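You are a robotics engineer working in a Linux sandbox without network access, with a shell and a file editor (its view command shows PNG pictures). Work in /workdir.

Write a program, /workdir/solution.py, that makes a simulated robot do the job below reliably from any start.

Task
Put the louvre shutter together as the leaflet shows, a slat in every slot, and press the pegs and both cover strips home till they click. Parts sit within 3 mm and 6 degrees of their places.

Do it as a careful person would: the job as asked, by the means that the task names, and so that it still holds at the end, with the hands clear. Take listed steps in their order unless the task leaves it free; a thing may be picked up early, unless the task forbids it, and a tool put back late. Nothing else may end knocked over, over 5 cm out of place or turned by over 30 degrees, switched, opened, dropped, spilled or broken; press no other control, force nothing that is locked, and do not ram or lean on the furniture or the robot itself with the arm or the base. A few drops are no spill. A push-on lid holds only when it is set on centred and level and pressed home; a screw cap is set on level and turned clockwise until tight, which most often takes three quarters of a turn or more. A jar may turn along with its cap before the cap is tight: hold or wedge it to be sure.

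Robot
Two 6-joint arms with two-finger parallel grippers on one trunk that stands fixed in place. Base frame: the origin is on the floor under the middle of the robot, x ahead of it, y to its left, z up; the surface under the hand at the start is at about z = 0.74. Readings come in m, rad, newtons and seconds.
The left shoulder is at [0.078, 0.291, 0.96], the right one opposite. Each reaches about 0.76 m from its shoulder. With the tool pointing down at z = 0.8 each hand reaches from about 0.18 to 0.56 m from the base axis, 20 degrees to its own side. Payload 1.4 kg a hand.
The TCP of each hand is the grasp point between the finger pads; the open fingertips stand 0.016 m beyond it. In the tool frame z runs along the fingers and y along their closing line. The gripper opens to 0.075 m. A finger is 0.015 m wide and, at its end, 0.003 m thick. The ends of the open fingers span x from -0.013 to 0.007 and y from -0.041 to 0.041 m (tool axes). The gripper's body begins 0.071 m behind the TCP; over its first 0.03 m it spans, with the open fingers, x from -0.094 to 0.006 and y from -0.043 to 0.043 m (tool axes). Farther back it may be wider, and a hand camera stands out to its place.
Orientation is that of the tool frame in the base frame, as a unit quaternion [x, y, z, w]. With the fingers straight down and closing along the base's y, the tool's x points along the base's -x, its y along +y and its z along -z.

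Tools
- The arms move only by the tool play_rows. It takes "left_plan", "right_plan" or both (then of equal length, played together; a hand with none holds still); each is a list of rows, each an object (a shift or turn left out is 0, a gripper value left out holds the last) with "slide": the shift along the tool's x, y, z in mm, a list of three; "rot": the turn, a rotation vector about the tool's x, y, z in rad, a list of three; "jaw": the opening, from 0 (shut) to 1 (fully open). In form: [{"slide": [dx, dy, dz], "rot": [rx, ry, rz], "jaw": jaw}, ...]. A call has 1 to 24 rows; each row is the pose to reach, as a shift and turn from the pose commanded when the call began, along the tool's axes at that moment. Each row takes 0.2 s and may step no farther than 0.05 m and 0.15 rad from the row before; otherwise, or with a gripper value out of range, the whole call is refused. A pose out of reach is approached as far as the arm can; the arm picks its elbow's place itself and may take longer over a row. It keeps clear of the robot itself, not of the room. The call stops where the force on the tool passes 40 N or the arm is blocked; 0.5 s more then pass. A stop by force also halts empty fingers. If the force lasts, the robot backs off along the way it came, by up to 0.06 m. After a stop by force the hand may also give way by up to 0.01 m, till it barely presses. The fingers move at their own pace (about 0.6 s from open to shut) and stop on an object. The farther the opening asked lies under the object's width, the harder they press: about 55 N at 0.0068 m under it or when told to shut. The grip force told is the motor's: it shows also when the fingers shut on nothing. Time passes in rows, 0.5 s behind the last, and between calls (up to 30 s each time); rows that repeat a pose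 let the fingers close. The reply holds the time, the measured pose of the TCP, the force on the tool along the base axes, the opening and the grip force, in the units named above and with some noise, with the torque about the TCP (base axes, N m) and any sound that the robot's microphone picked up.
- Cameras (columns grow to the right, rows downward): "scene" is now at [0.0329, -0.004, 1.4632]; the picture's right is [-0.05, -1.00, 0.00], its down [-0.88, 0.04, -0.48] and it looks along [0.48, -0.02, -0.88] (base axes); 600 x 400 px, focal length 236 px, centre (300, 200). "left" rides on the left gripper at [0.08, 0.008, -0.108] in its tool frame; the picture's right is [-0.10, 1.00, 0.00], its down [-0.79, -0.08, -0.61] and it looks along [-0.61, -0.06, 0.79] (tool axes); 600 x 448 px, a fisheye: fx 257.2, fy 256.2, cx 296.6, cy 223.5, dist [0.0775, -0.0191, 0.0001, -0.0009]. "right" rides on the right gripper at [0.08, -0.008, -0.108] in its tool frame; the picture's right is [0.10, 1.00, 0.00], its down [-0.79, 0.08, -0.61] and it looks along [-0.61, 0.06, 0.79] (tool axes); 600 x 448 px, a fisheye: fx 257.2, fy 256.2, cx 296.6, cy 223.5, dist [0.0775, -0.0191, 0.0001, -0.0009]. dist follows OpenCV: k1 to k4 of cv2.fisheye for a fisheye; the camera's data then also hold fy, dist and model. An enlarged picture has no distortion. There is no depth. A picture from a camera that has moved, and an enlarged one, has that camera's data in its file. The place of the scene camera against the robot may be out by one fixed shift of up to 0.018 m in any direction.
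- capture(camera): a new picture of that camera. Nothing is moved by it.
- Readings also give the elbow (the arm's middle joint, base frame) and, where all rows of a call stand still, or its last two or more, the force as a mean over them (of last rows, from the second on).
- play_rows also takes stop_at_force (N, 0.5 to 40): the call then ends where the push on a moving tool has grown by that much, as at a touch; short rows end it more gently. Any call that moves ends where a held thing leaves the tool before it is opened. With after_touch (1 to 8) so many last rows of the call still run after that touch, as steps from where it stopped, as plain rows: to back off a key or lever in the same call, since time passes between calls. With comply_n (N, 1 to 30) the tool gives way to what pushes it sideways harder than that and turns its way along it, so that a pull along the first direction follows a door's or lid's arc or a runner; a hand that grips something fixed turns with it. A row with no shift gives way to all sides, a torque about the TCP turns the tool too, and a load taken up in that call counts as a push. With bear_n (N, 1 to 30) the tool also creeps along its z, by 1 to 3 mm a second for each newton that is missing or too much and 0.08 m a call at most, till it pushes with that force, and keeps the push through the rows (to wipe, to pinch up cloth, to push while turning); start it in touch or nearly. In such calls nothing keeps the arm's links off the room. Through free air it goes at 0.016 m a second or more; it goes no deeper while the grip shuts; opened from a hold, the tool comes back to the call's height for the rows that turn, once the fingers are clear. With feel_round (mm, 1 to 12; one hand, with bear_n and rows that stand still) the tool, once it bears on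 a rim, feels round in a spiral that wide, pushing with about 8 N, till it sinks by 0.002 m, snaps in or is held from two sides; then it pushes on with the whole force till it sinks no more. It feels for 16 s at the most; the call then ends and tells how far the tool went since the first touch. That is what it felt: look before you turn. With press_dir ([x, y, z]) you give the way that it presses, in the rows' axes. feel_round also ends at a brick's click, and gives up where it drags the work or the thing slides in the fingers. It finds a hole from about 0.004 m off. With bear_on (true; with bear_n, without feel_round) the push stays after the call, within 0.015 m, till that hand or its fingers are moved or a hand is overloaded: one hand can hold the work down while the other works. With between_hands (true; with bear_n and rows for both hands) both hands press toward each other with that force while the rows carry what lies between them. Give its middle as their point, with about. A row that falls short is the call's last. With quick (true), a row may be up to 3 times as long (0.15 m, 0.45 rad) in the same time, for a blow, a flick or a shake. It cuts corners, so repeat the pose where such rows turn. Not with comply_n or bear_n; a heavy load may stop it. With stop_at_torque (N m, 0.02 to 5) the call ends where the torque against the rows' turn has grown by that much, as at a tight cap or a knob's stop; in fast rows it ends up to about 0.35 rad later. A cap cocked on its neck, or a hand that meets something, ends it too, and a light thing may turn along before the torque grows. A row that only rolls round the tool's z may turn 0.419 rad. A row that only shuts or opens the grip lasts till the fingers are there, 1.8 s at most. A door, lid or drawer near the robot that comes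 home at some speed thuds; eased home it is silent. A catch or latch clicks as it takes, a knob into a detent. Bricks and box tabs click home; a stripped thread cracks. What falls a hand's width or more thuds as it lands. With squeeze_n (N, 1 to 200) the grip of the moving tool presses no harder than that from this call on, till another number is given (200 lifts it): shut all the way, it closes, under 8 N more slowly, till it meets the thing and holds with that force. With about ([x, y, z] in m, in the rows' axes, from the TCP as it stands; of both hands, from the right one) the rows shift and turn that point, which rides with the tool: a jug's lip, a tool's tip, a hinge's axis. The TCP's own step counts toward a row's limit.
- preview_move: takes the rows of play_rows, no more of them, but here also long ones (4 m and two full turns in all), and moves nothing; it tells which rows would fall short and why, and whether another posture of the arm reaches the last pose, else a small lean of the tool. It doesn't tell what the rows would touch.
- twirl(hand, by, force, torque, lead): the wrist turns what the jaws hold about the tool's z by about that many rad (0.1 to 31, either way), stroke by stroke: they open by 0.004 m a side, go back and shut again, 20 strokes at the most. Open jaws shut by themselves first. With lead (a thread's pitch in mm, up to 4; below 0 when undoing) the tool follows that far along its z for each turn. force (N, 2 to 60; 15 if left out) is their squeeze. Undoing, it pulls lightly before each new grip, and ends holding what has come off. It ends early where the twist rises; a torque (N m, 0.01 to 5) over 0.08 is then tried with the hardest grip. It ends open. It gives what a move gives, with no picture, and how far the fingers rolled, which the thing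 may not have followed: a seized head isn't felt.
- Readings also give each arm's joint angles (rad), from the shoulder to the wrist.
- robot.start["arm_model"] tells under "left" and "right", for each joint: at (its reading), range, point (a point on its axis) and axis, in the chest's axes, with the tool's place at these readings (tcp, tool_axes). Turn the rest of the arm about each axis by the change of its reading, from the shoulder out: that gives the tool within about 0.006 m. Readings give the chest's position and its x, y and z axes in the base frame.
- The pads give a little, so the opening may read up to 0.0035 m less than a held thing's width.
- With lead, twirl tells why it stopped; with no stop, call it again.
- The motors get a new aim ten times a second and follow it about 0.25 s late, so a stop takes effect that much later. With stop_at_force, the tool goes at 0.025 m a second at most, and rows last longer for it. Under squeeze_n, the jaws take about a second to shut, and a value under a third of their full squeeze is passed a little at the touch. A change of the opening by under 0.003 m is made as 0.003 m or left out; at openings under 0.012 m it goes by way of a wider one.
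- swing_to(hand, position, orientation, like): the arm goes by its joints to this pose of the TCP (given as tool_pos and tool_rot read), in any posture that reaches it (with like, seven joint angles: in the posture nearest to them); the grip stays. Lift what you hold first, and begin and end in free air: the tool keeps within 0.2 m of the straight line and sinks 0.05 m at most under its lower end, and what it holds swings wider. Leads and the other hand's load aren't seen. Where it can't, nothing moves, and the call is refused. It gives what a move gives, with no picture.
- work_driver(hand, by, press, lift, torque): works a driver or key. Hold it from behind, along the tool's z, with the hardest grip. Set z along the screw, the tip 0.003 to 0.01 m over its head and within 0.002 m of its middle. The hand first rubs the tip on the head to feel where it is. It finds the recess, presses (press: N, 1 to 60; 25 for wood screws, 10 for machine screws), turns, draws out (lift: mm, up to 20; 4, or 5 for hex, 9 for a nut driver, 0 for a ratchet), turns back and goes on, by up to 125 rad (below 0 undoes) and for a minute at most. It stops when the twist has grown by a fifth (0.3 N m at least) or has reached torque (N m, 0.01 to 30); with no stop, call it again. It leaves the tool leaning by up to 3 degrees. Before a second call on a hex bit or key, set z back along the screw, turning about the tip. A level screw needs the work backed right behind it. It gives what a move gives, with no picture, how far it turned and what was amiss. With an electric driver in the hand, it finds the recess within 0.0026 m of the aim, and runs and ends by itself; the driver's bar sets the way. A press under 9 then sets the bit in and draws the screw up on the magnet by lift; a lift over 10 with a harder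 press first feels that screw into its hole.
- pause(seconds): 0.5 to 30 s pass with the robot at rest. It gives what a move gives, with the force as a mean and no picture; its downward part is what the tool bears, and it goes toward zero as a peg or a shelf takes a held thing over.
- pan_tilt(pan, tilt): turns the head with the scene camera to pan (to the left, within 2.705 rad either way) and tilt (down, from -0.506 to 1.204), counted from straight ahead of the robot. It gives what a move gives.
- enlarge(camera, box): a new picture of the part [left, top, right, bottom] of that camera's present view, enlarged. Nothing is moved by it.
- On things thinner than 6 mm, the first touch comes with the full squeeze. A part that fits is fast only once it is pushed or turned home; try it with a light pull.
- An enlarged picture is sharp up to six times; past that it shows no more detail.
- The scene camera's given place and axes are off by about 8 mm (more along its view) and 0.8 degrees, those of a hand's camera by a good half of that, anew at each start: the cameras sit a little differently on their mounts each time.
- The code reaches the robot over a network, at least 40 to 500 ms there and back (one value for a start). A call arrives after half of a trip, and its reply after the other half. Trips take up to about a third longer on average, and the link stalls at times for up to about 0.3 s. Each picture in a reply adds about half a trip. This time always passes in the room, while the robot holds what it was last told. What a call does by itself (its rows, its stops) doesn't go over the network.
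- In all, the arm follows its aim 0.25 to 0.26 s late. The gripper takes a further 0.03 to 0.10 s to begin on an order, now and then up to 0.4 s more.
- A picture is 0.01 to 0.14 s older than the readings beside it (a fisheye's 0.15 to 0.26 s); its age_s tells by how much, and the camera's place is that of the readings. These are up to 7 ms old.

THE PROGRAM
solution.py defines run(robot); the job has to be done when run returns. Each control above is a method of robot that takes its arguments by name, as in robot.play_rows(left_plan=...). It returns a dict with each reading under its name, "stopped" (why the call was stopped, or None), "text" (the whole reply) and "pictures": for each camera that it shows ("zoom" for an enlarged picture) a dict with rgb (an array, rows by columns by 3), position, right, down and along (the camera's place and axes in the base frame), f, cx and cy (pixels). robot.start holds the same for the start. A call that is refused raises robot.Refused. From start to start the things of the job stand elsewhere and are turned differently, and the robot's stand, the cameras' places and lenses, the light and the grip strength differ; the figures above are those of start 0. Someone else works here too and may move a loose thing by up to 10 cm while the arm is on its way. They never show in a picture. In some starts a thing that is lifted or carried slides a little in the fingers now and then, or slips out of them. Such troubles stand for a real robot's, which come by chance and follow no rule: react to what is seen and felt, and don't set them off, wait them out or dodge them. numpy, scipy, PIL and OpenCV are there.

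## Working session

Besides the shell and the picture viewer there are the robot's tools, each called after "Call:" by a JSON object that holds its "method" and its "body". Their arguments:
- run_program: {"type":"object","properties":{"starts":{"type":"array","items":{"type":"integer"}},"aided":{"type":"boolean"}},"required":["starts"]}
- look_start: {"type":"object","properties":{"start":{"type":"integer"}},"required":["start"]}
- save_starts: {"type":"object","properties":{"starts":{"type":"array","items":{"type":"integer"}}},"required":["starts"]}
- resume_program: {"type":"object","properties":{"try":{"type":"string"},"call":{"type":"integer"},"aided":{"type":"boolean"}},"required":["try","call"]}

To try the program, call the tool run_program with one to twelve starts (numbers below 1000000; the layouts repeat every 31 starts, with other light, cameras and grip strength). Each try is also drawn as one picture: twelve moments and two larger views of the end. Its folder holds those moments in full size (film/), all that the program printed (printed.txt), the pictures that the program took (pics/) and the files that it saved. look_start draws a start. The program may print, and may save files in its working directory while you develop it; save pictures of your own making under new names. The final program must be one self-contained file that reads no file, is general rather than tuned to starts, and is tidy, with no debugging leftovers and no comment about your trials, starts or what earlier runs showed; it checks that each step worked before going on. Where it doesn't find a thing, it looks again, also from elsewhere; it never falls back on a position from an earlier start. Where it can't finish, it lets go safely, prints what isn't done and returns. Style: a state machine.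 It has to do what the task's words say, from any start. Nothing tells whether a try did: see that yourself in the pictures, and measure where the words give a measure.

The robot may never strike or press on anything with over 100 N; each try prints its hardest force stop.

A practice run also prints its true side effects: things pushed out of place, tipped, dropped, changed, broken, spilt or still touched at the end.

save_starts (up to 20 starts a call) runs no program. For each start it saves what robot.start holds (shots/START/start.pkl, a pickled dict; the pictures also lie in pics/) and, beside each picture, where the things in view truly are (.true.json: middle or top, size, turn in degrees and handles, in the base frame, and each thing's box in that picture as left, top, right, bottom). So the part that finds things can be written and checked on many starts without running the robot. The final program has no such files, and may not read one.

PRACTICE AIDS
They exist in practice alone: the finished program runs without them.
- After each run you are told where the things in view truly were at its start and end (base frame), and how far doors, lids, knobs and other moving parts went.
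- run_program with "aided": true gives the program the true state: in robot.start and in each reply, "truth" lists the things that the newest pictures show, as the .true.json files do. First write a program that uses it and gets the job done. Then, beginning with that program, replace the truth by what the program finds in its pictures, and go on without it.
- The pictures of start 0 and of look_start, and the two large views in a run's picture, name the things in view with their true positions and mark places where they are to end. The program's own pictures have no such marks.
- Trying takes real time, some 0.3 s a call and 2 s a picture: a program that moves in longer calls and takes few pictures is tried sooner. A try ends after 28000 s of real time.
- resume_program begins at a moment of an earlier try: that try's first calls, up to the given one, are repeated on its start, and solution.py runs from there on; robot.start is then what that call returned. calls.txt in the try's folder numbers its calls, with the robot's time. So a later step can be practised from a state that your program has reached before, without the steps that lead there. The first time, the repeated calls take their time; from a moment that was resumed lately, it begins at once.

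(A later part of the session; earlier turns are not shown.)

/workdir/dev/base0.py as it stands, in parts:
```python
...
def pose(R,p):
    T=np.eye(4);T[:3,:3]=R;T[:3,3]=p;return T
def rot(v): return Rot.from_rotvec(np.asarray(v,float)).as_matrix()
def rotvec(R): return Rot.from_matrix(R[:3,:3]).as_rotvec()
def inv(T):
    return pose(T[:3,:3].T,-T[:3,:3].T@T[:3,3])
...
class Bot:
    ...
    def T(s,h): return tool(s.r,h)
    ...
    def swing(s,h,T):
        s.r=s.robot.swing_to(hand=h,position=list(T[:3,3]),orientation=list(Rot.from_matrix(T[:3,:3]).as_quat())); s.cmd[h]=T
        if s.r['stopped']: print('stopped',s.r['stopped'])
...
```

```bash
cd /workdir; ls runs/005_start0/pics/*.png | tr '\n' ' '; cat > dev/show.py <<'EOF'
import pickle,sys,numpy as np
from PIL import Image,ImageDraw
L=pickle.load(open(sys.argv[1]+'/log.pkl','rb'))
cols=int(sys.argv[2]); sc=float(sys.argv[3]); idx=[int(a) for a in sys.argv[4:]]
if not idx:
    for i,l in enumerate(L): print(i,l['tag'],l['cam'],l['box'] and np.round(l['box']),l['pic']['rgb'].shape,l['pic']['f'],l['pic']['cx'],l['pic']['cy'])
    sys.exit()
ims=[Image.fromarray(L[i]['pic']['rgb']) for i in idx]
ims=[i.resize((int(i.width*sc),int(i.height*sc)),Image.LANCZOS) for i in ims]
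w=max(i.width for i in ims);h=max(i.height for i in ims)
M=Image.new('RGB',(w*cols,h*((len(ims)+cols-1)//cols)))
for k,i in enumerate(ims):
    ImageDraw.Draw(i).text((3,3),f"{idx[k]} {L[idx[k]]['tag']}",fill=(255,255,0)); M.paste(i,((k%cols)*w,(k//cols)*h))
M.save('/tmp/a.png')
EOF
python3 dev/show.py runs/005_start0 1 1; python3 dev/show.py runs/005_start0 3 1 0 1 2 4 5 6 7 8 10
```

```text
runs/005_start0/pics/000_left.png runs/005_start0/pics/000_right.png runs/005_start0/pics/000_scene.png runs/005_start0/pics/004_right.png runs/005_start0/pics/005_zoom.png runs/005_start0/pics/007_zoom.png runs/005_start0/pics/008_zoom.png runs/005_start0/pics/009_zoom.png runs/005_start0/pics/010_zoom.png runs/005_start0/pics/011_zoom.png runs/005_start0/pics/013_right.png runs/005_start0/pics/014_zoom.png runs/005_start0/pics/015_zoom.png runs/005_start0/pics/016_zoom.png runs/005_start0/pics/020_right.png runs/005_start0/pics/021_zoom.png runs/005_start0/pics/023_right.png runs/005_start0/pics/024_zoom.png runs/005_start0/pics/027_right.png runs/005_start0/pics/028_zoom.png runs/005_start0/pics/031_left.png runs/005_start0/pics/032_zoom.png runs/005_start0/pics/033_zoom.png runs/005_start0/pics/035_zoom.png runs/005_start0/pics/037_left.png runs/005_start0/pics/038_zoom.png runs/005_start0/pics/039_scene.png runs/005_start0/pics/040_zoom.png 0 stileA right None (448, 600, 3) 257.2 296.6 223.5
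1 z right [382. 118. 532. 230.] (600, 600, 3) 637.8 -218.3 476.7
2 z right [317. 107. 467. 219.] (600, 600, 3) 826.0 -65.6 538.9
3 z right [223.  96. 373. 208.] (600, 600, 3) 938.2 294.1 584.7
4 z right [139.  90. 289. 202.] (600, 600, 3) 836.9 628.0 600.4
5 z right [ 64.  89. 214. 201.] (600, 600, 3) 605.1 802.5 559.2
6 fingers right [150 150 450 374] (600, 600, 3) 417.5 291.4 215.7
7 stileA_top right None (448, 600, 3) 257.2 296.6 223.5
8 z right [409.  20. 559. 132.] (600, 600, 3) 342.8 -135.3 735.0
9 z right [234.   0. 384. 112.] (600, 600, 3) 783.5 247.1 932.2
10 z right [ 57.   0. 207. 112.] (600, 600, 3) 340.9 730.8 730.8
11 rail right None (448, 600, 3) 257.2 296.6 223.5
12 z right [266. 134. 416. 246.] (600, 600, 3) 947.3 116.7 437.4
13 rail2 right None (448, 600, 3) 257.2 296.6 223.5
14 z right [146. 152. 296. 264.] (600, 600, 3) 912.4 602.0 363.5
15 pegs right None (448, 600, 3) 257.2 296.6 223.5
16 z right [209. 137. 409. 287.] (600, 600, 3) 716.1 259.4 337.9
17 rack left None (448, 600, 3) 257.2 296.6 223.5
18 z left [234.  94. 384. 206.] (600, 600, 3) 932.6 252.0 597.2
19 z left [ 79. 114. 229. 226.] (600, 600, 3) 693.7 785.5 497.6
20 z left [330. 139. 480. 251.] (600, 600, 3) 824.9 -108.2 415.7
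21 rackside left None (448, 600, 3) 257.2 296.6 223.5
22 z left [188.  67. 338. 179.] (600, 600, 3) 884.3 444.2 699.7
23 scene scene None (400, 600, 3) 235.5 300.0 200.0
24 z scene [120. 157. 270. 257.] (400, 600, 3) 942.0 720.0 176.0
```

View /tmp/a.png

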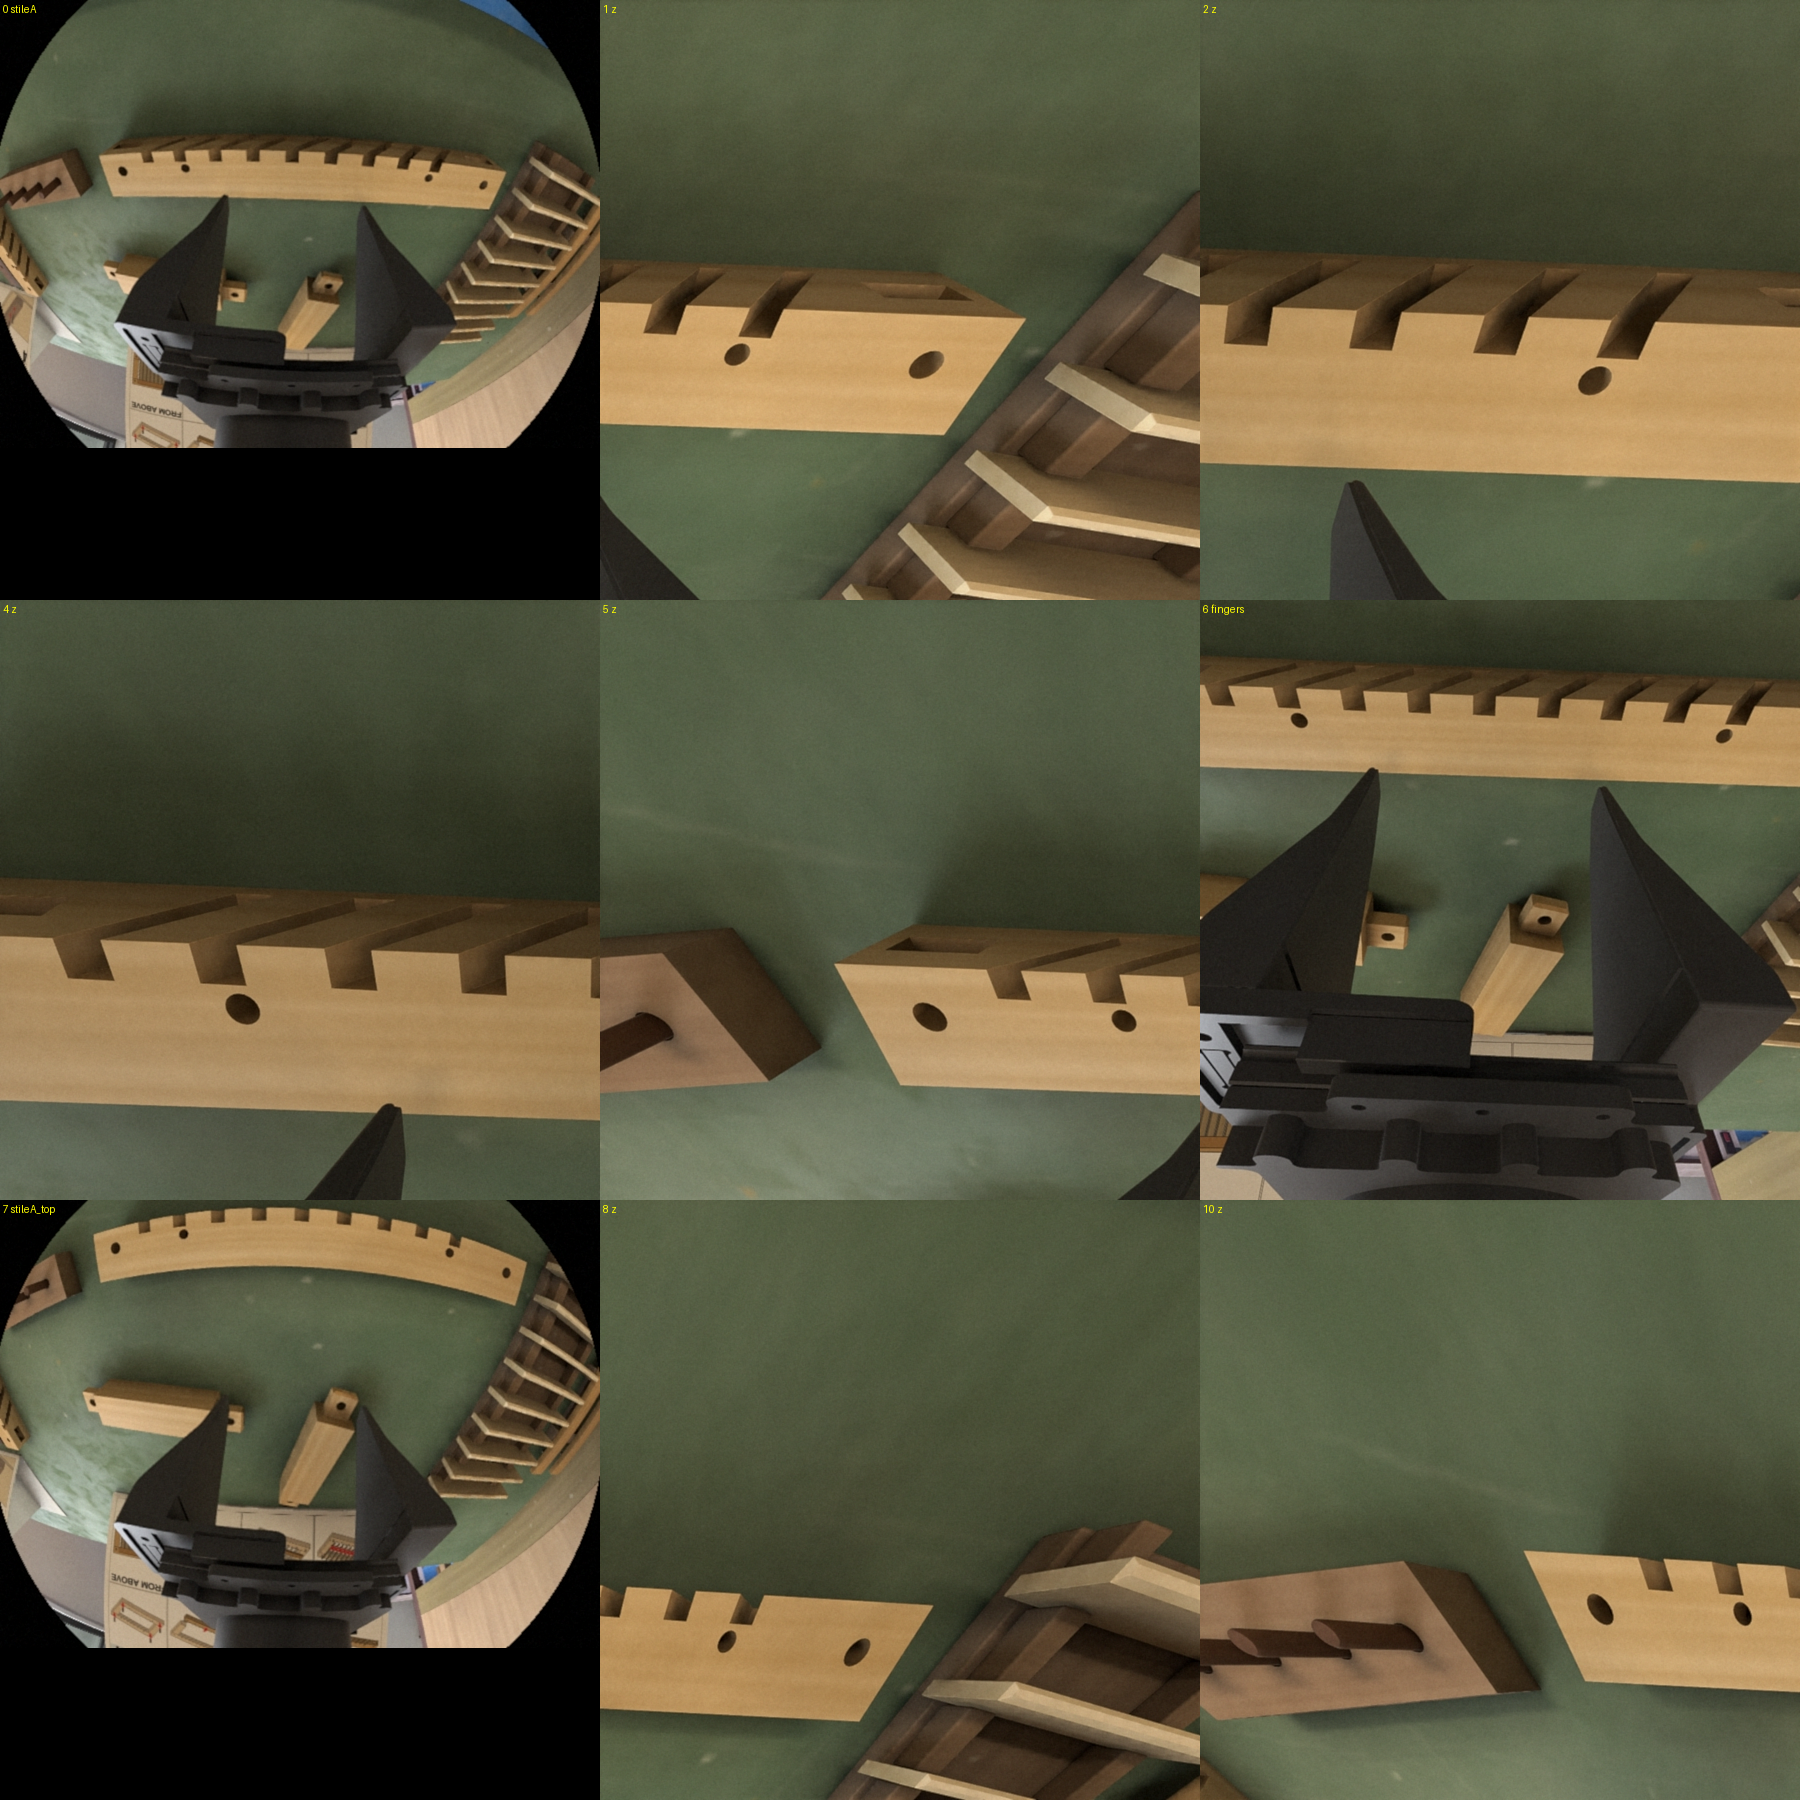

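```bash
cd /workdir; python3 dev/show.py runs/005_start0 3 1 12 14 16 18 19 20 21 22 24
```

```text
(no output)
```

View /tmp/a.png

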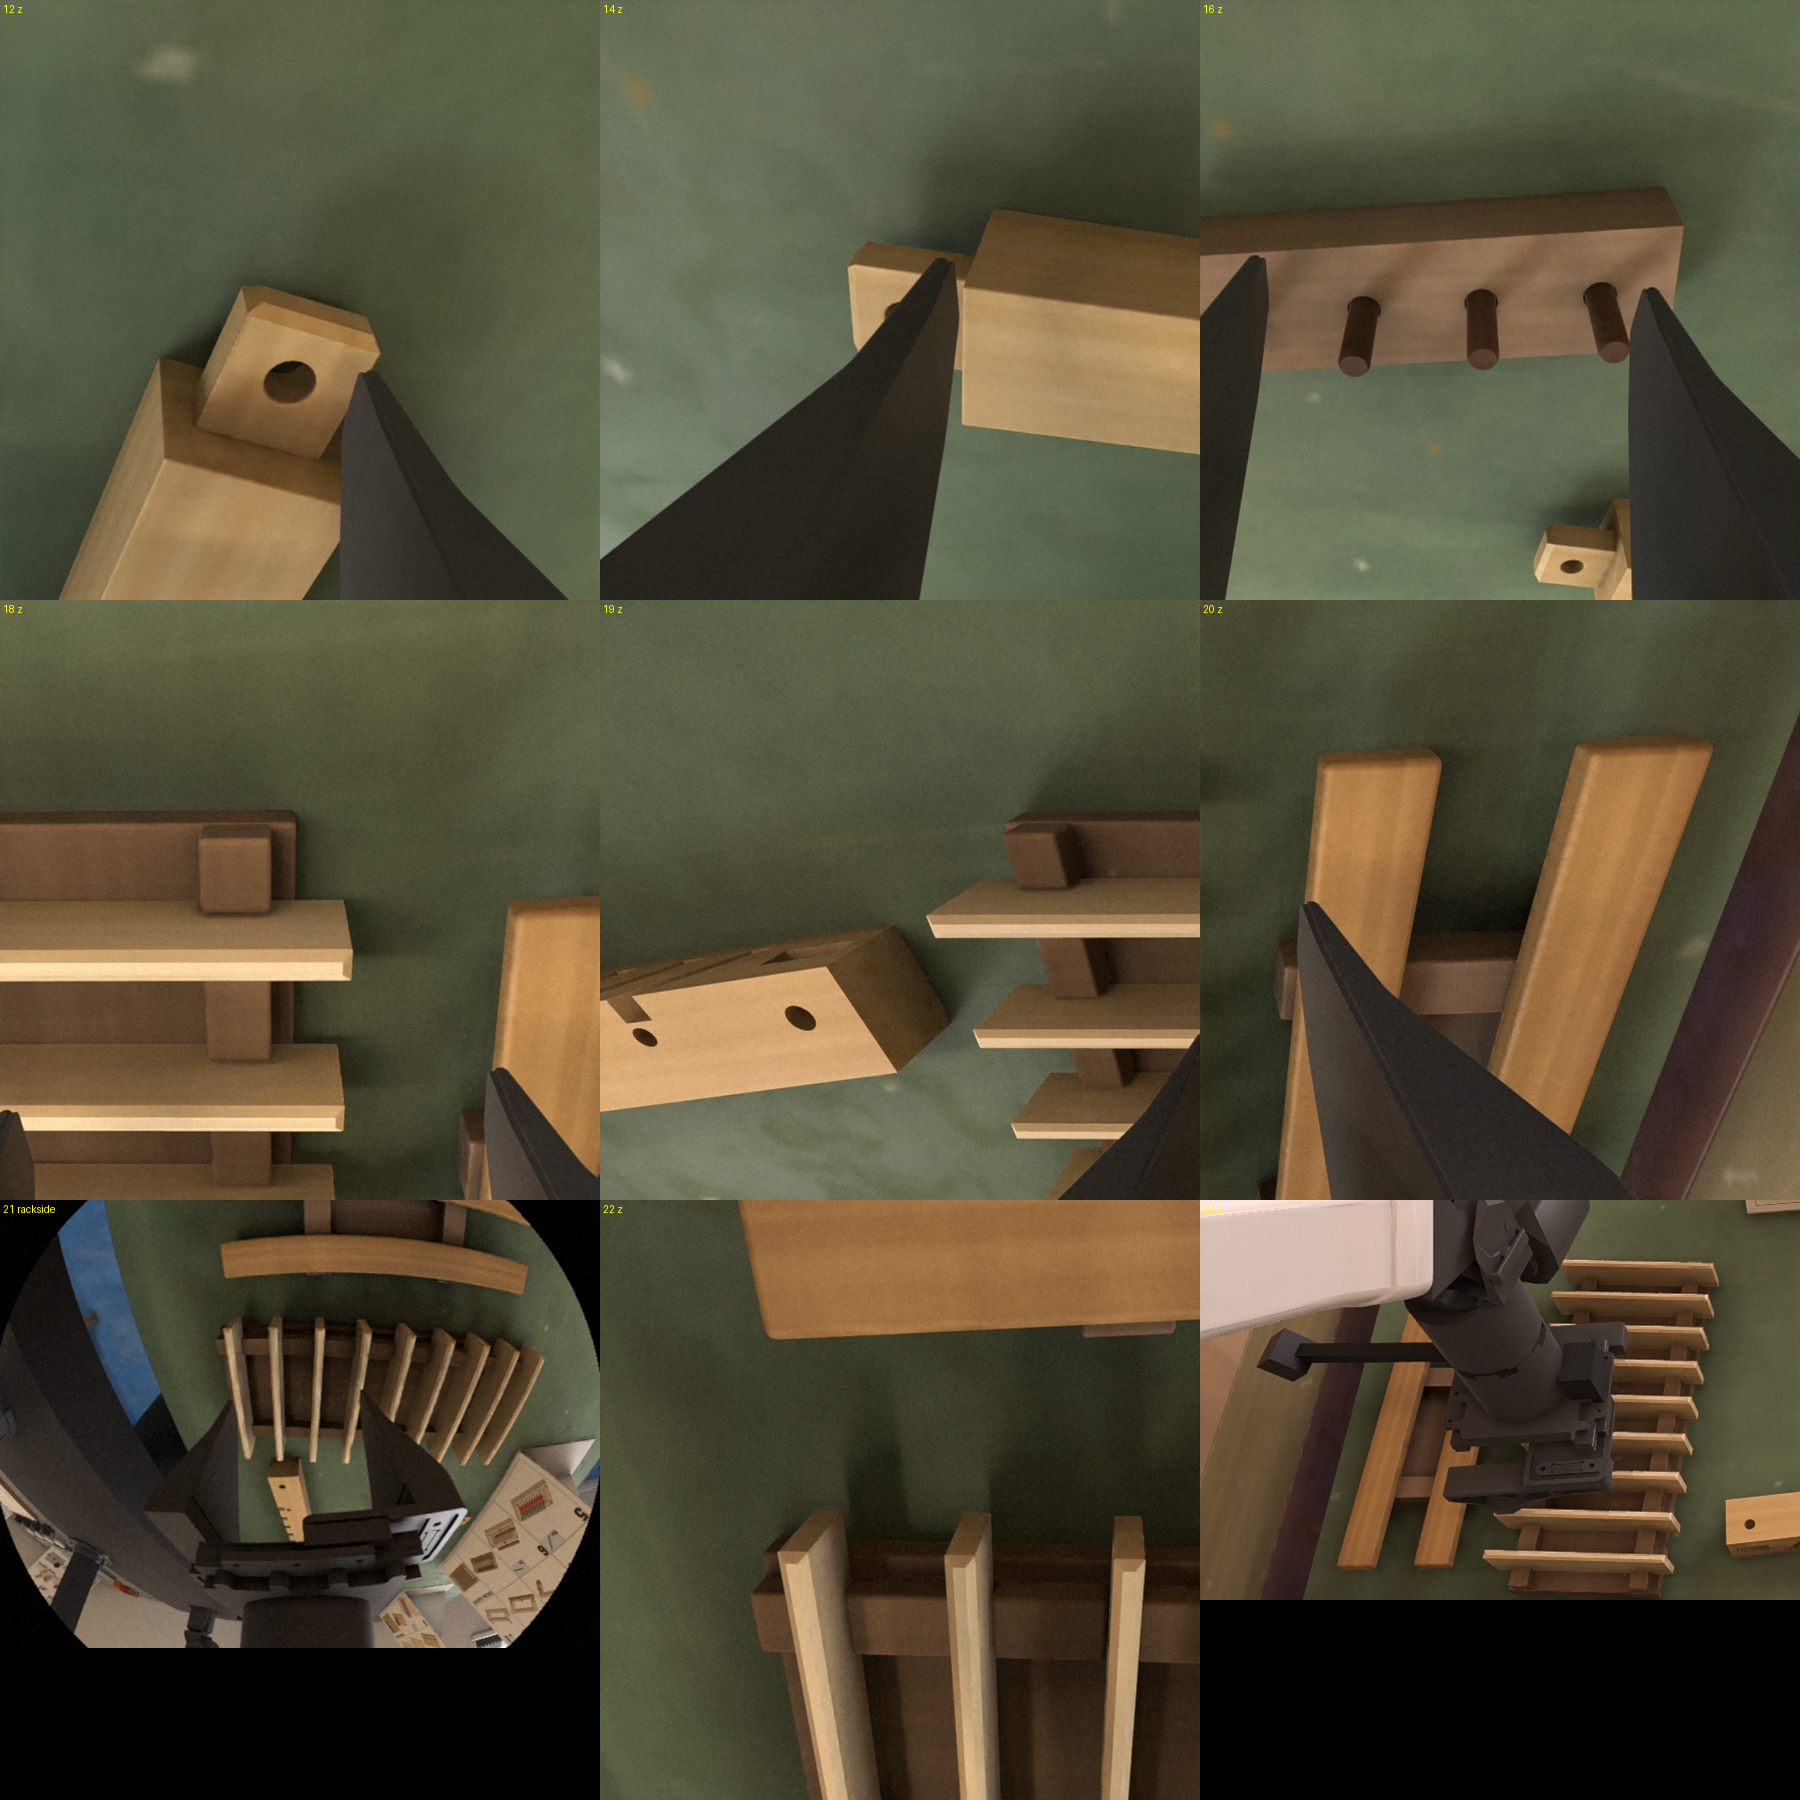

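```bash
cd /workdir; cat > dev/vis0.py <<'EOF'
import cv2
def move6(d): return pose(rot(d[3:]),d[:3])
def diff6(A,B):
    D=inv(A)@B; return np.r_[D[:3,3],rotvec(D)]
def apply(T,X): return np.asarray(X,float)@T[:3,:3].T+T[:3,3]
class Node:
    def __init__(s,T,sigma=None,parent=None,shape=None):
        s.T=T.copy(); s.prior=T.copy(); s.parent=parent; s.shape=shape
        s.sigma=None if sigma is None else np.maximum(np.asarray(sigma,float),1e-6)
    def world(s): return s.T if s.parent is None else s.parent.world()@s.T
    def chain(s): return [s]+(s.parent.chain() if s.parent else [])
def campose(p):
    U,_,V=np.linalg.svd(np.c_[p['right'],p['down'],p['along']]); return pose(U@V,p['position'])
class View:
    def __init__(s,p,node):
        s.p=p; s.node=node; f=p['rgb'].astype(np.float32); s.h,s.w=f.shape[:2]
        s.val=cv2.GaussianBlur(f[...,0]-.5*f[...,1],(0,0),.6)
    def lens(s,c):
        p=s.p
        if p.get('model')=='fisheye':
            r=np.hypot(c[...,0],c[...,1]); t=np.arctan2(r,c[...,2]); k=p['dist']; t2=t*t
            g=t*(1+t2*(k[0]+t2*(k[1]+t2*(k[2]+t2*k[3]))))/np.maximum(r,1e-9)
        else: g=1/np.maximum(c[...,2],1e-3)
        return np.stack([p['cx']+p['f']*c[...,0]*g,p['cy']+p.get('fy',p['f'])*c[...,1]*g],-1)-OFF
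    def project(s,X): return s.lens(apply(inv(s.node.world()),X))
    def rays(s,u):
        p=s.p; u=np.asarray(u,float)+OFF; x=(u[...,0]-p['cx'])/p['f']; y=(u[...,1]-p['cy'])/p.get('fy',p['f'])
        if p.get('model')=='fisheye':
            d=np.maximum(np.hypot(x,y),1e-9); t=d.copy(); k=p['dist']
            for _ in range(8):
                t2=t*t; t=d/(1+t2*(k[0]+t2*(k[1]+t2*(k[2]+t2*k[3]))))
            c=np.stack([x/d*np.sin(t),y/d*np.sin(t),np.cos(t)],-1)
        else: c=np.stack([x,y,np.ones_like(x)],-1)
        return c@s.node.world()[:3,:3].T
    def onplane(s,u,T,axis=2,at=0):
        I=inv(T); o=apply(I,s.node.world()[:3,3]); d=s.rays(u)@I[:3,:3].T
        return o+d*((at-o[axis])/d[...,axis])[...,None]
OFF=0.5
def sample(img,u):
    return cv2.remap(img,u[...,0].astype(np.float32),u[...,1].astype(np.float32),cv2.INTER_LINEAR,borderMode=cv2.BORDER_REPLICATE)
class Shape:
    def __init__(s): s.rows=[]
    def edge(s,A,B,n1,n2,step=.003,skip=.001):
        A,B,n1,n2=(np.asarray(v,float) for v in (A,B,n1,n2)); L=np.linalg.norm(B-A); t=(B-A)/L
        u=np.cross(n1,t); u=u if u@n2<0 else -u
        n=max(1,int(round((L-2*skip)/step)))
        for a in skip+(np.arange(n)+.5)/n*(L-2*skip): s.rows.append(np.r_[A+a*t,t,u,n1,n2])
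    def box(s,lo,hi):
        E=np.eye(3); lim=np.array([lo,hi],float)
        for a in range(3):
            for b in range(3):
                if a==b: continue
                c=3-a-b
                for i in (0,1):
                    for j in (0,1):
                        A=E[a]*lim[i,a]+E[b]*lim[j,b]
                        s.edge(A+E[c]*lim[0,c],A+E[c]*lim[1,c],E[a]*(2*i-1),E[b]*(2*j-1))
        return s
    def done(s):
        r=np.array(s.rows); s.P,s.D,s.U,s.N1,s.N2=(r[:,3*i:3*i+3] for i in range(5)); return s
def match(v,b,reach,mincon=4):
    S=b.shape; W=b.world(); C=inv(v.node.world())@W; eye=inv(C)[:3,3]
    e=eye-S.P; e/=np.linalg.norm(e,axis=1)[:,None]
    f1=(e*S.N1).sum(1); f2=(e*S.N2).sum(1); up=(S.N1-S.N2)@W[2,:3]
    ok=(f1>.12)&((f2<-.02)|(up>.5))
    idx=np.flatnonzero(ok); P=S.P[idx]
    u=v.lens(apply(C,P)); t=v.lens(apply(C,P+1e-4*S.D[idx]))-u; t/=np.linalg.norm(t,axis=1)[:,None]+1e-12
    n=np.c_[-t[:,1],t[:,0]]; n*=np.sign((n*(v.lens(apply(C,P+1e-4*S.U[idx]))-u)).sum(1))[:,None]
    k=(u[:,0]>4)&(u[:,0]<v.w-5)&(u[:,1]>4)&(u[:,1]<v.h-5)&(apply(C,P)[:,2]>0)
    idx,u,t,n=idx[k],u[k],t[k],n[k]
    if len(idx)==0: return None
    o=np.arange(-reach-1.5,reach+1.51,.5)
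    prof=sum(sample(v.val,u[:,None]+o[None,:,None]*n[:,None]+a*t[:,None]) for a in (-1,0,1))/3
    g=(prof[:,4:]-prof[:,:-4]); o=o[2:-2]
    j=1+np.argmax((g*np.exp(-.5*(o/reach)**2))[:,1:-1],1); r=np.arange(len(j))
    for _ in range(2): j=np.clip(j+(g[r,j+1]>g[r,j])-(g[r,j-1]>g[r,j]).astype(int),1,len(o)-2)
    a,c,d=g[r,j-1],g[r,j],g[r,j+1]
    off=o[j]+.5*np.clip(.5*(a-d)/np.minimum(a-2*c+d,-1e-6),-1,1)
    k=(c>mincon)&(c>=a)&(c>=d)
    return dict(v=v,b=b,idx=idx[k],n=n[k],m=u[k]+off[k,None]*n[k],con=c[k],total=len(idx),u=u)
def solve(pairs,reaches=(12,8,5,3,2,2)):
    nodes=[]
    for v,b in pairs:
        for n in v.node.chain()+b.chain():
            if n.sigma is not None and n not in nodes: nodes.append(n)
    for reach in reaches:
        M=[m for m in (match(v,b,reach) for v,b in pairs) if m and len(m['idx'])]
        for it in range(3):
            H=np.zeros((6*len(nodes),)*2); g=np.zeros(len(H))
            for i,n in enumerate(nodes):
                s=slice(6*i,6*i+6); H[s,s]+=np.diag(n.sigma**-2.); g[s]+=diff6(n.T,n.prior)*n.sigma**-2.
            for m in M:
                v,b=m['v'],m['b']; X=apply(b.world(),b.shape.P[m['idx']]); u=v.project(X)
                G=np.stack([((v.project(X+1e-5*e)-u)*m['n']).sum(1)/1e-5 for e in np.eye(3)],1)
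                r=((m['m']-u)*m['n']).sum(1); m['r']=r
                J=np.zeros((len(r),len(H)))
                for i,n in enumerate(nodes):
                    sg=(n in b.chain())-(n in v.node.chain())
                    if sg:
                        W=n.world(); Gl=G@W[:3,:3]; J[:,6*i:6*i+6]=sg*np.c_[Gl,np.cross(apply(inv(W),X),Gl)]
                sc=max(.5,reach/3/(1+it/2)); w=np.minimum(m['con']/15,1)/(1+(r/sc)**2)**2/max(1,sc)**2
                H+=J.T@(J*w[:,None]); g+=J.T@(w*r)
            d=np.linalg.solve(H,g)
            for i,n in enumerate(nodes): n.T=n.T@move6(d[6*i:6*i+6])
    cov=np.linalg.inv(H)
    for i,n in enumerate(nodes): n.cov=cov[6*i:6*i+6,6*i:6*i+6]
    return M
def draw(v,M,sc=1):
    im=cv2.resize(v.p['rgb'],None,fx=sc,fy=sc,interpolation=cv2.INTER_CUBIC)
    for m in M:
        if m['v'] is v:
            for u in m['u']: cv2.circle(im,tuple(np.round((u+.5)*sc-.5).astype(int).tolist()),1,(0,80,255),-1)
            for u,r in zip(m['m'],m['r']): cv2.circle(im,tuple(np.round((u+.5)*sc-.5).astype(int).tolist()),1,(0,255,0) if abs(r)<1 else (255,0,0),-1)
    return im
def flat(x,y,z,yaw): return pose(rot([0,0,yaw]),[x,y,z])
def rectify(v,T,ax,lim,res,at=0):
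    a=np.arange(lim[0],lim[1],res); b=np.arange(lim[2],lim[3],res)[::-1]
    X=np.full((len(b),len(a),3),float(at)); X[...,ax[0]]=a[None]; X[...,ax[1]]=b[:,None]
    u=v.project(apply(T,X)); im=cv2.remap(v.p['rgb'],u[...,0].astype(np.float32),u[...,1].astype(np.float32),cv2.INTER_CUBIC)
    return im,a,b
def grid(im,a,b,step=.005):
    im=im.copy()
    for x in np.arange(np.ceil(a.min()/step),a.max()/step):
        i=int(np.argmin(abs(a-x*step))); im[::4,i]=(0,255,255) if x%2==0 else (0,120,255)
        if x%2==0: cv2.putText(im,f'{x*step*1000:.0f}',(i+1,10),0,.35,(255,255,255))
    for y in np.arange(np.ceil(b.min()/step),b.max()/step):
        i=int(np.argmin(abs(b-y*step))); im[i,::4]=(0,255,255) if y%2==0 else (0,120,255)
        if y%2==0: cv2.putText(im,f'{y*step*1000:.0f}',(1,i-1),0,.35,(255,255,255))
    return im
def save(ims,cols=1,fn='/tmp/a.png'):
    w=max(i.shape[1] for i in ims); rows=[]
    for k in range(0,len(ims),cols):
        h=max(i.shape[0] for i in ims[k:k+cols]); r=np.zeros((h,w*cols,3),np.uint8)
        for j,i in enumerate(ims[k:k+cols]): r[:i.shape[0],j*w:j*w+i.shape[1]]=i
        rows.append(r)
    cv2.imwrite(fn,np.vstack(rows)[...,::-1])
EOF
cat > dev/g1.py <<'EOF'
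exec(open('dev/base0.py').read());exec(open('dev/vis0.py').read())
L=pickle.load(open('runs/005_start0/log.pkl','rb'))
st=Node(flat(.308,-.033,.756,np.radians(-86)),None,shape=Shape().box([-.155,-.018,-.016],[.155,.018,.016]).done())
cam=Node(campose(L[0]['pic']),[.02]*3+[.1]*3)
v0=View(L[0]['pic'],cam)
M=solve([(v0,st)],(25,20,15,10,6,4,3,2))
print(diff6(cam.prior,cam.T))
vs=[View(L[i]['pic'],cam) for i in range(1,6)]
M2=solve([(v,st) for v in vs],(6,4,3,2,2))
print(diff6(cam.prior,cam.T),[np.median(abs(m['r'])) for m in M2])
ims=[draw(v0,M,2)[150:550]]
for v,lim in ((vs[0],(-.16,-.06)),(vs[2],(-.05,.05)),(vs[4],(.06,.16))):
    im,a,b=rectify(v,st.world(),(0,1),(*lim,-.022,.022),.0001,.016); ims.append(grid(im,a,b))
    im,a,b=rectify(v,st.world(),(0,2),(*lim,-.02,.02),.0001,-.018); ims.append(grid(im,a,b))
save(ims[1:],2)
# numeric profiles
for v,lim in ((vs[0],(-.16,-.09)),(vs[1],(-.1,-.03)),(vs[2],(-.04,.04)),(vs[3],(.03,.1)),(vs[4],(.09,.16))):
    im,a,b=rectify(v,st.world(),(0,1),(*lim,-.022,.022),.00005,.016)
    m=(im[...,0]<150).astype(np.uint8); m[(abs(b)>.0172)]=0; m[:,abs(a)>.154]=0
    n,lab,stt,cen=cv2.connectedComponentsWithStats(m)
    for s in stt[1:]:
        if s[4]>2000: print(f'x {a[s[0]]*1e3:.2f}..{a[s[0]+s[2]-1]*1e3:.2f} c {(a[s[0]]+a[s[0]+s[2]-1])*500:.2f} w {s[2]*.05:.2f} y {b[s[1]+s[3]-1]*1e3:.2f}..{b[s[1]]*1e3:.2f}')
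EOF
python3 dev/g1.py
```

```text
[-0.0009 -0.0035  0.0032  0.0076 -0.0003 -0.013 ]
[-0.0016 -0.005   0.0027 -0.0004  0.0023 -0.0127] [np.float64(0.07892063842051587), np.float64(0.0704131200820031), np.float64(0.102906469895987), np.float64(0.088907508999713), np.float64(0.10868746342134826)]
x -141.05..-132.75 c -136.90 w 8.35 y -8.10..0.15
x -91.90..-90.05 c -90.98 w 1.90 y -17.20..-10.00
x -88.20..-81.70 c -84.95 w 6.55 y -8.25..-1.70
x -91.90..-83.25 c -87.58 w 8.70 y -17.20..-10.00
x -66.90..-58.25 c -62.58 w 8.70 y -17.20..-9.95
x -41.95..-33.20 c -37.58 w 8.80 y -17.20..-9.95
x -17.00..-8.15 c -12.57 w 8.90 y -17.20..-9.90
x 8.00..16.85 c 12.43 w 8.90 y -17.20..-9.90
x 33.05..39.95 c 36.50 w 6.95 y -17.20..-9.85
x -40.00..-33.10 c -36.55 w 6.95 y -17.20..-9.95
x 56.65..61.60 c 59.13 w 5.00 y 15.40..17.15
x 81.60..88.30 c 84.95 w 6.75 y -8.35..-1.60
x 32.95..41.85 c 37.40 w 8.95 y -17.20..-9.85
x 58.00..66.85 c 62.43 w 8.90 y -17.20..-9.85
x 83.00..91.85 c 87.43 w 8.90 y -17.20..-9.85
x 132.70..141.20 c 136.95 w 8.55 y -8.25..0.30
x 90.00..91.80 c 90.90 w 1.85 y -17.20..-10.00
x 108.05..116.80 c 112.42 w 8.80 y -17.20..-9.95
```

View /tmp/a.png

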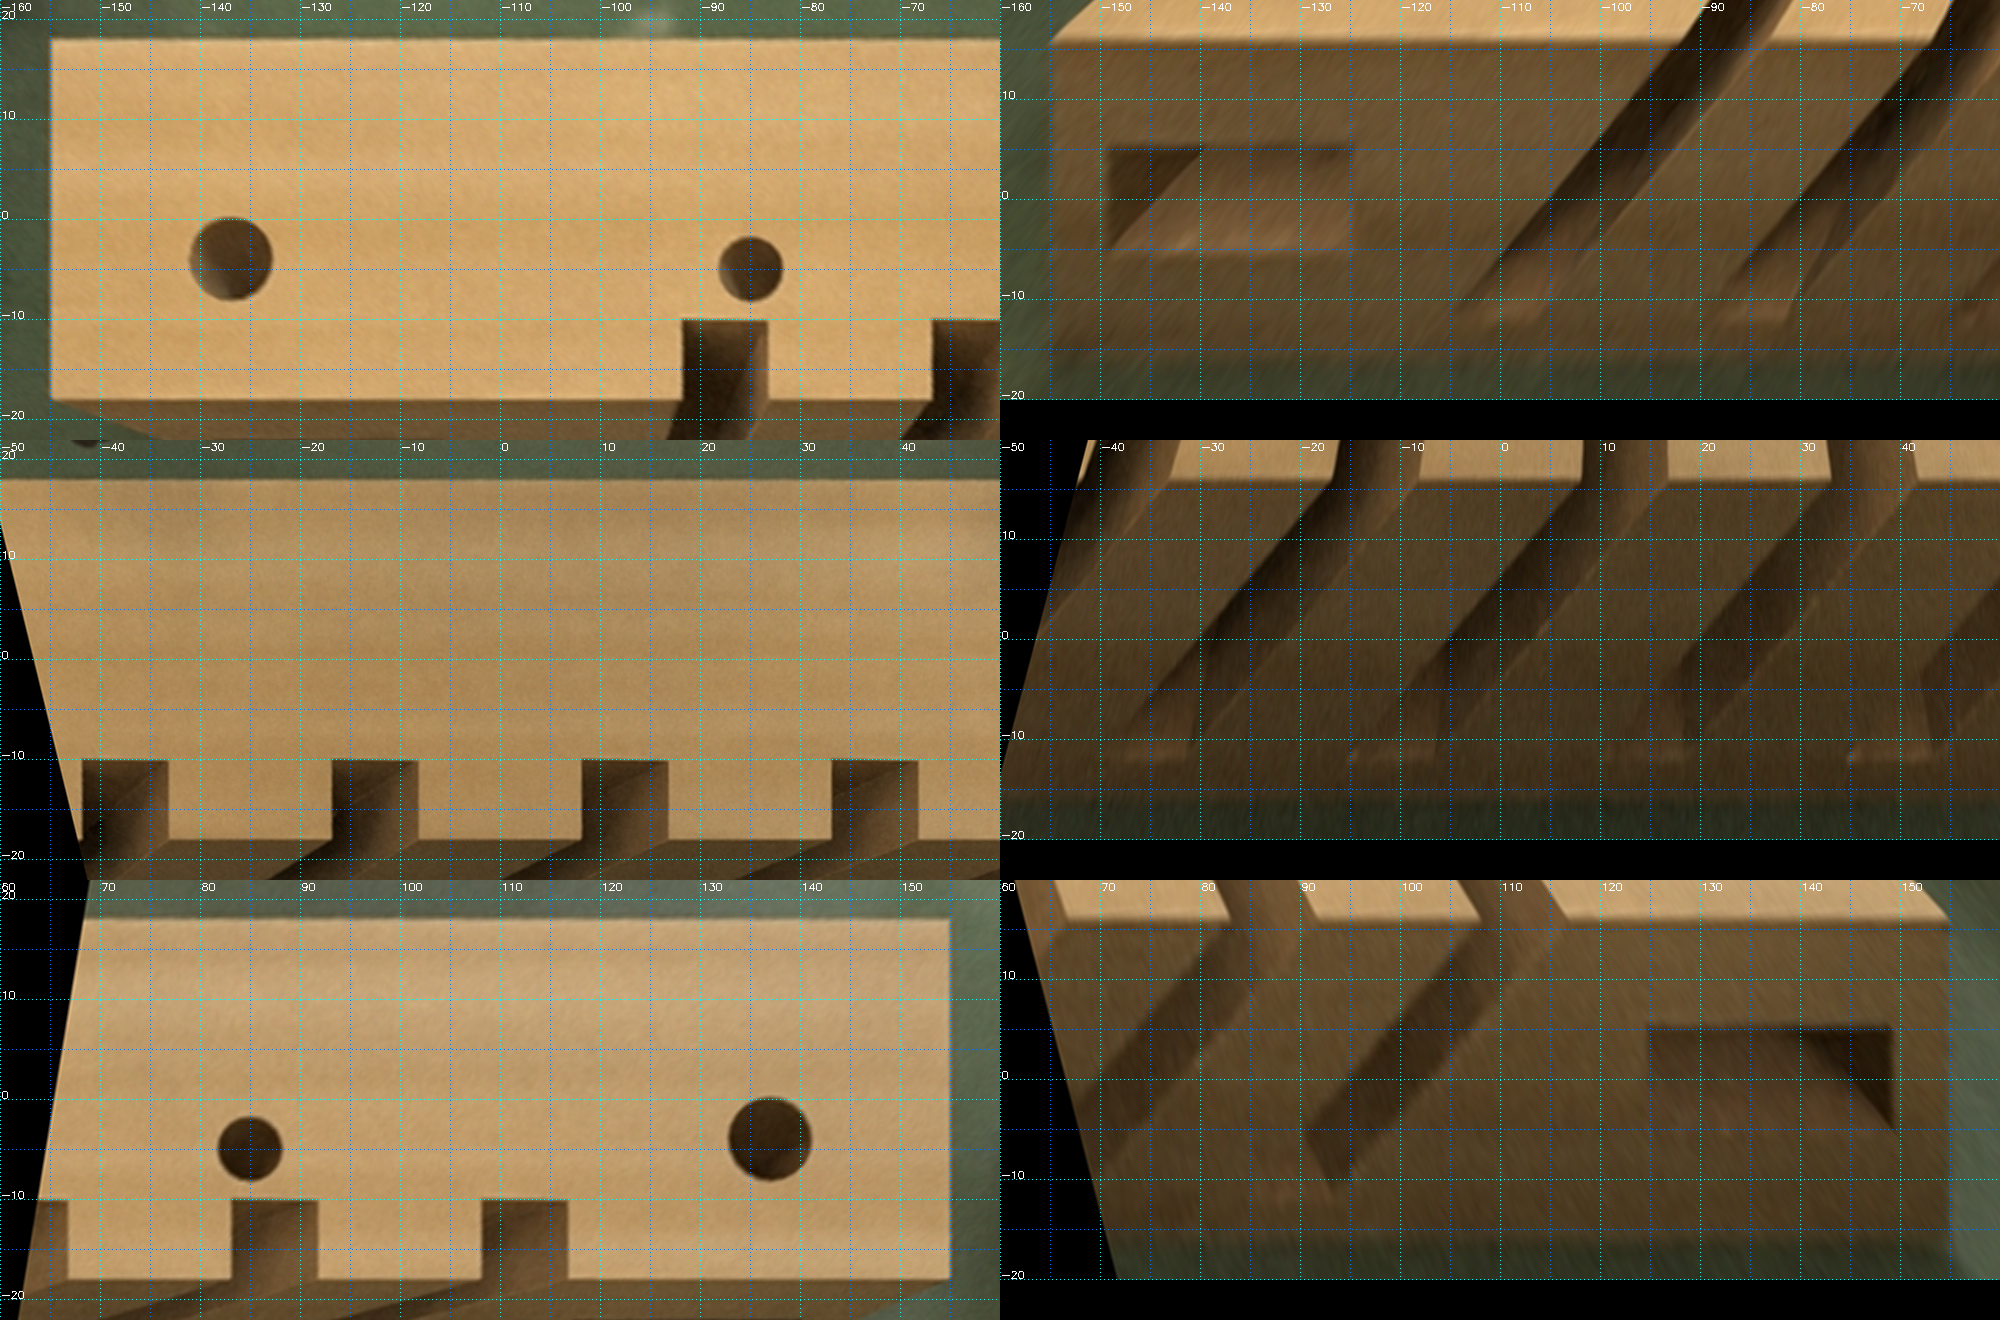

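```bash
cd /workdir; cat > dev/g2.py <<'EOF'
exec(open('dev/base0.py').read());exec(open('dev/vis0.py').read())
L=pickle.load(open('runs/005_start0/log.pkl','rb'))
SS=Shape().box([-.155,-.018,-.016],[.155,.018,.016]).done()
RS=Shape().box([-.018,-.06,-.016],[.018,.06,.016]).done()
LS=Shape().box([-.003,-.067,-.016],[.003,.067,.0145]).done()
fl=[.0005,.0005,0,0,0,.01]
def things():
    return [Node(flat(.308,-.033,.756,np.radians(-86)),fl,shape=SS),Node(flat(.387,-.454,.756,np.radians(1)),fl,shape=SS),
    Node(flat(.458,-.167,.756,np.radians(-4)),fl,shape=RS),Node(flat(.508,-.011,.756,np.radians(78)),fl,shape=RS)]+[Node(flat(.274+.03287*k,.2312-.0028*k,.768,np.radians(-5)),fl,shape=LS) for k in (0,1,2,3,4)]
ims=[]
def cam(i,use):
    th=things(); c=Node(campose(L[i]['pic']),[.01]*3+[.03]*3); v=View(L[i]['pic'],c)
    M=solve([(v,th[k]) for k in use],(12,10,8,6,4,3,2)); print(i,diff6(c.prior,c.T),[np.round(np.median(abs(m['r'])),2) for m in M])
    return c,v,th,M
c,v,th,M=cam(11,[2,3,4,5,6,7,8]); vz=View(L[12]['pic'],c)
im,a,b=rectify(vz,th[3].world(),(1,0),(.04,.095,-.022,.022),.0001,.005); ims.append(grid(im,a,b))
im,a,b=rectify(vz,th[3].world(),(0,2),(-.025,.025,-.022,.022),.0001,.06); ims.append(grid(im,a,b))
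im,a,b=rectify(vz,th[3].world(),(0,2),(-.025,.025,-.022,.022),.0001,.086); ims.append(grid(im,a,b))
c,v,th,M=cam(15,[0,1,2,3]); vz=View(L[16]['pic'],c)
H=flat(.3355,-.29,0,np.radians(100))
for z in (.765,.786):
    im,a,b=rectify(v,H,(0,1),(-.095,.06,-.045,.045),.00025,z); ims.append(grid(im,a,b,.01))
print(vz.onplane([[482,226],[468,188],[454,358]],H,2,.765), vz.onplane([[468,188]],H,2,.74), vz.onplane([[402,297],[281,304],[164,311]],H,2,.765), vz.onplane([[414,352],[283,359],[154,366]],H,2,.786))
c,v,th,M=cam(21,[0,4,5,6,7,8]); ims.append(draw(v,M))
K=flat(.406,.22,0,np.radians(-5))
for z in (.77,):
    im,a,b=rectify(v,K,(0,1),(-.17,.17,-.08,.22),.0005,z); ims.append(grid(im,a,b,.01))
c2,v2,th,M=cam(17,[0,4,5,6,7,8]); ims.append(draw(v2,M))
im,a,b=rectify(v2,K,(0,1),(-.17,.17,-.08,.22),.0005,.77); ims.append(grid(im,a,b,.01))
save(ims,3)
EOF
python3 dev/g2.py
```

```text
11 [-0.001  -0.004   0.0028  0.0052 -0.0019 -0.007 ] [np.float64(0.09), np.float64(0.1), np.float64(0.05), np.float64(0.22), np.float64(0.16)]
15 [ 0.0016 -0.0058  0.0008 -0.011   0.0101 -0.0035] [np.float64(0.19), np.float64(0.17), np.float64(0.23), np.float64(0.23)]
[[ 0.0507  0.0221  0.765 ]
 [ 0.0462  0.0326  0.765 ]
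 [ 0.048  -0.0199  0.765 ]] [[0.0532 0.0198 0.74  ]] [[ 0.0323  0.0021  0.765 ]
 [ 0.0004  0.002   0.765 ]
 [-0.031   0.0018  0.765 ]] [[ 0.0321  0.0006  0.786 ]
 [ 0.0004  0.0005  0.786 ]
 [-0.0314  0.0003  0.786 ]]
21 [ 0.0044 -0.0067 -0.0064 -0.0157 -0.0445 -0.0415] [np.float64(0.18), np.float64(0.27), np.float64(0.14), np.float64(0.22), np.float64(0.26), np.float64(0.3)]
17 [ 0.0002  0.0098 -0.0067  0.0611 -0.0125 -0.0137] [np.float64(0.08), np.float64(0.14), np.float64(0.22), np.float64(0.2), np.float64(0.16), np.float64(0.22)]
```

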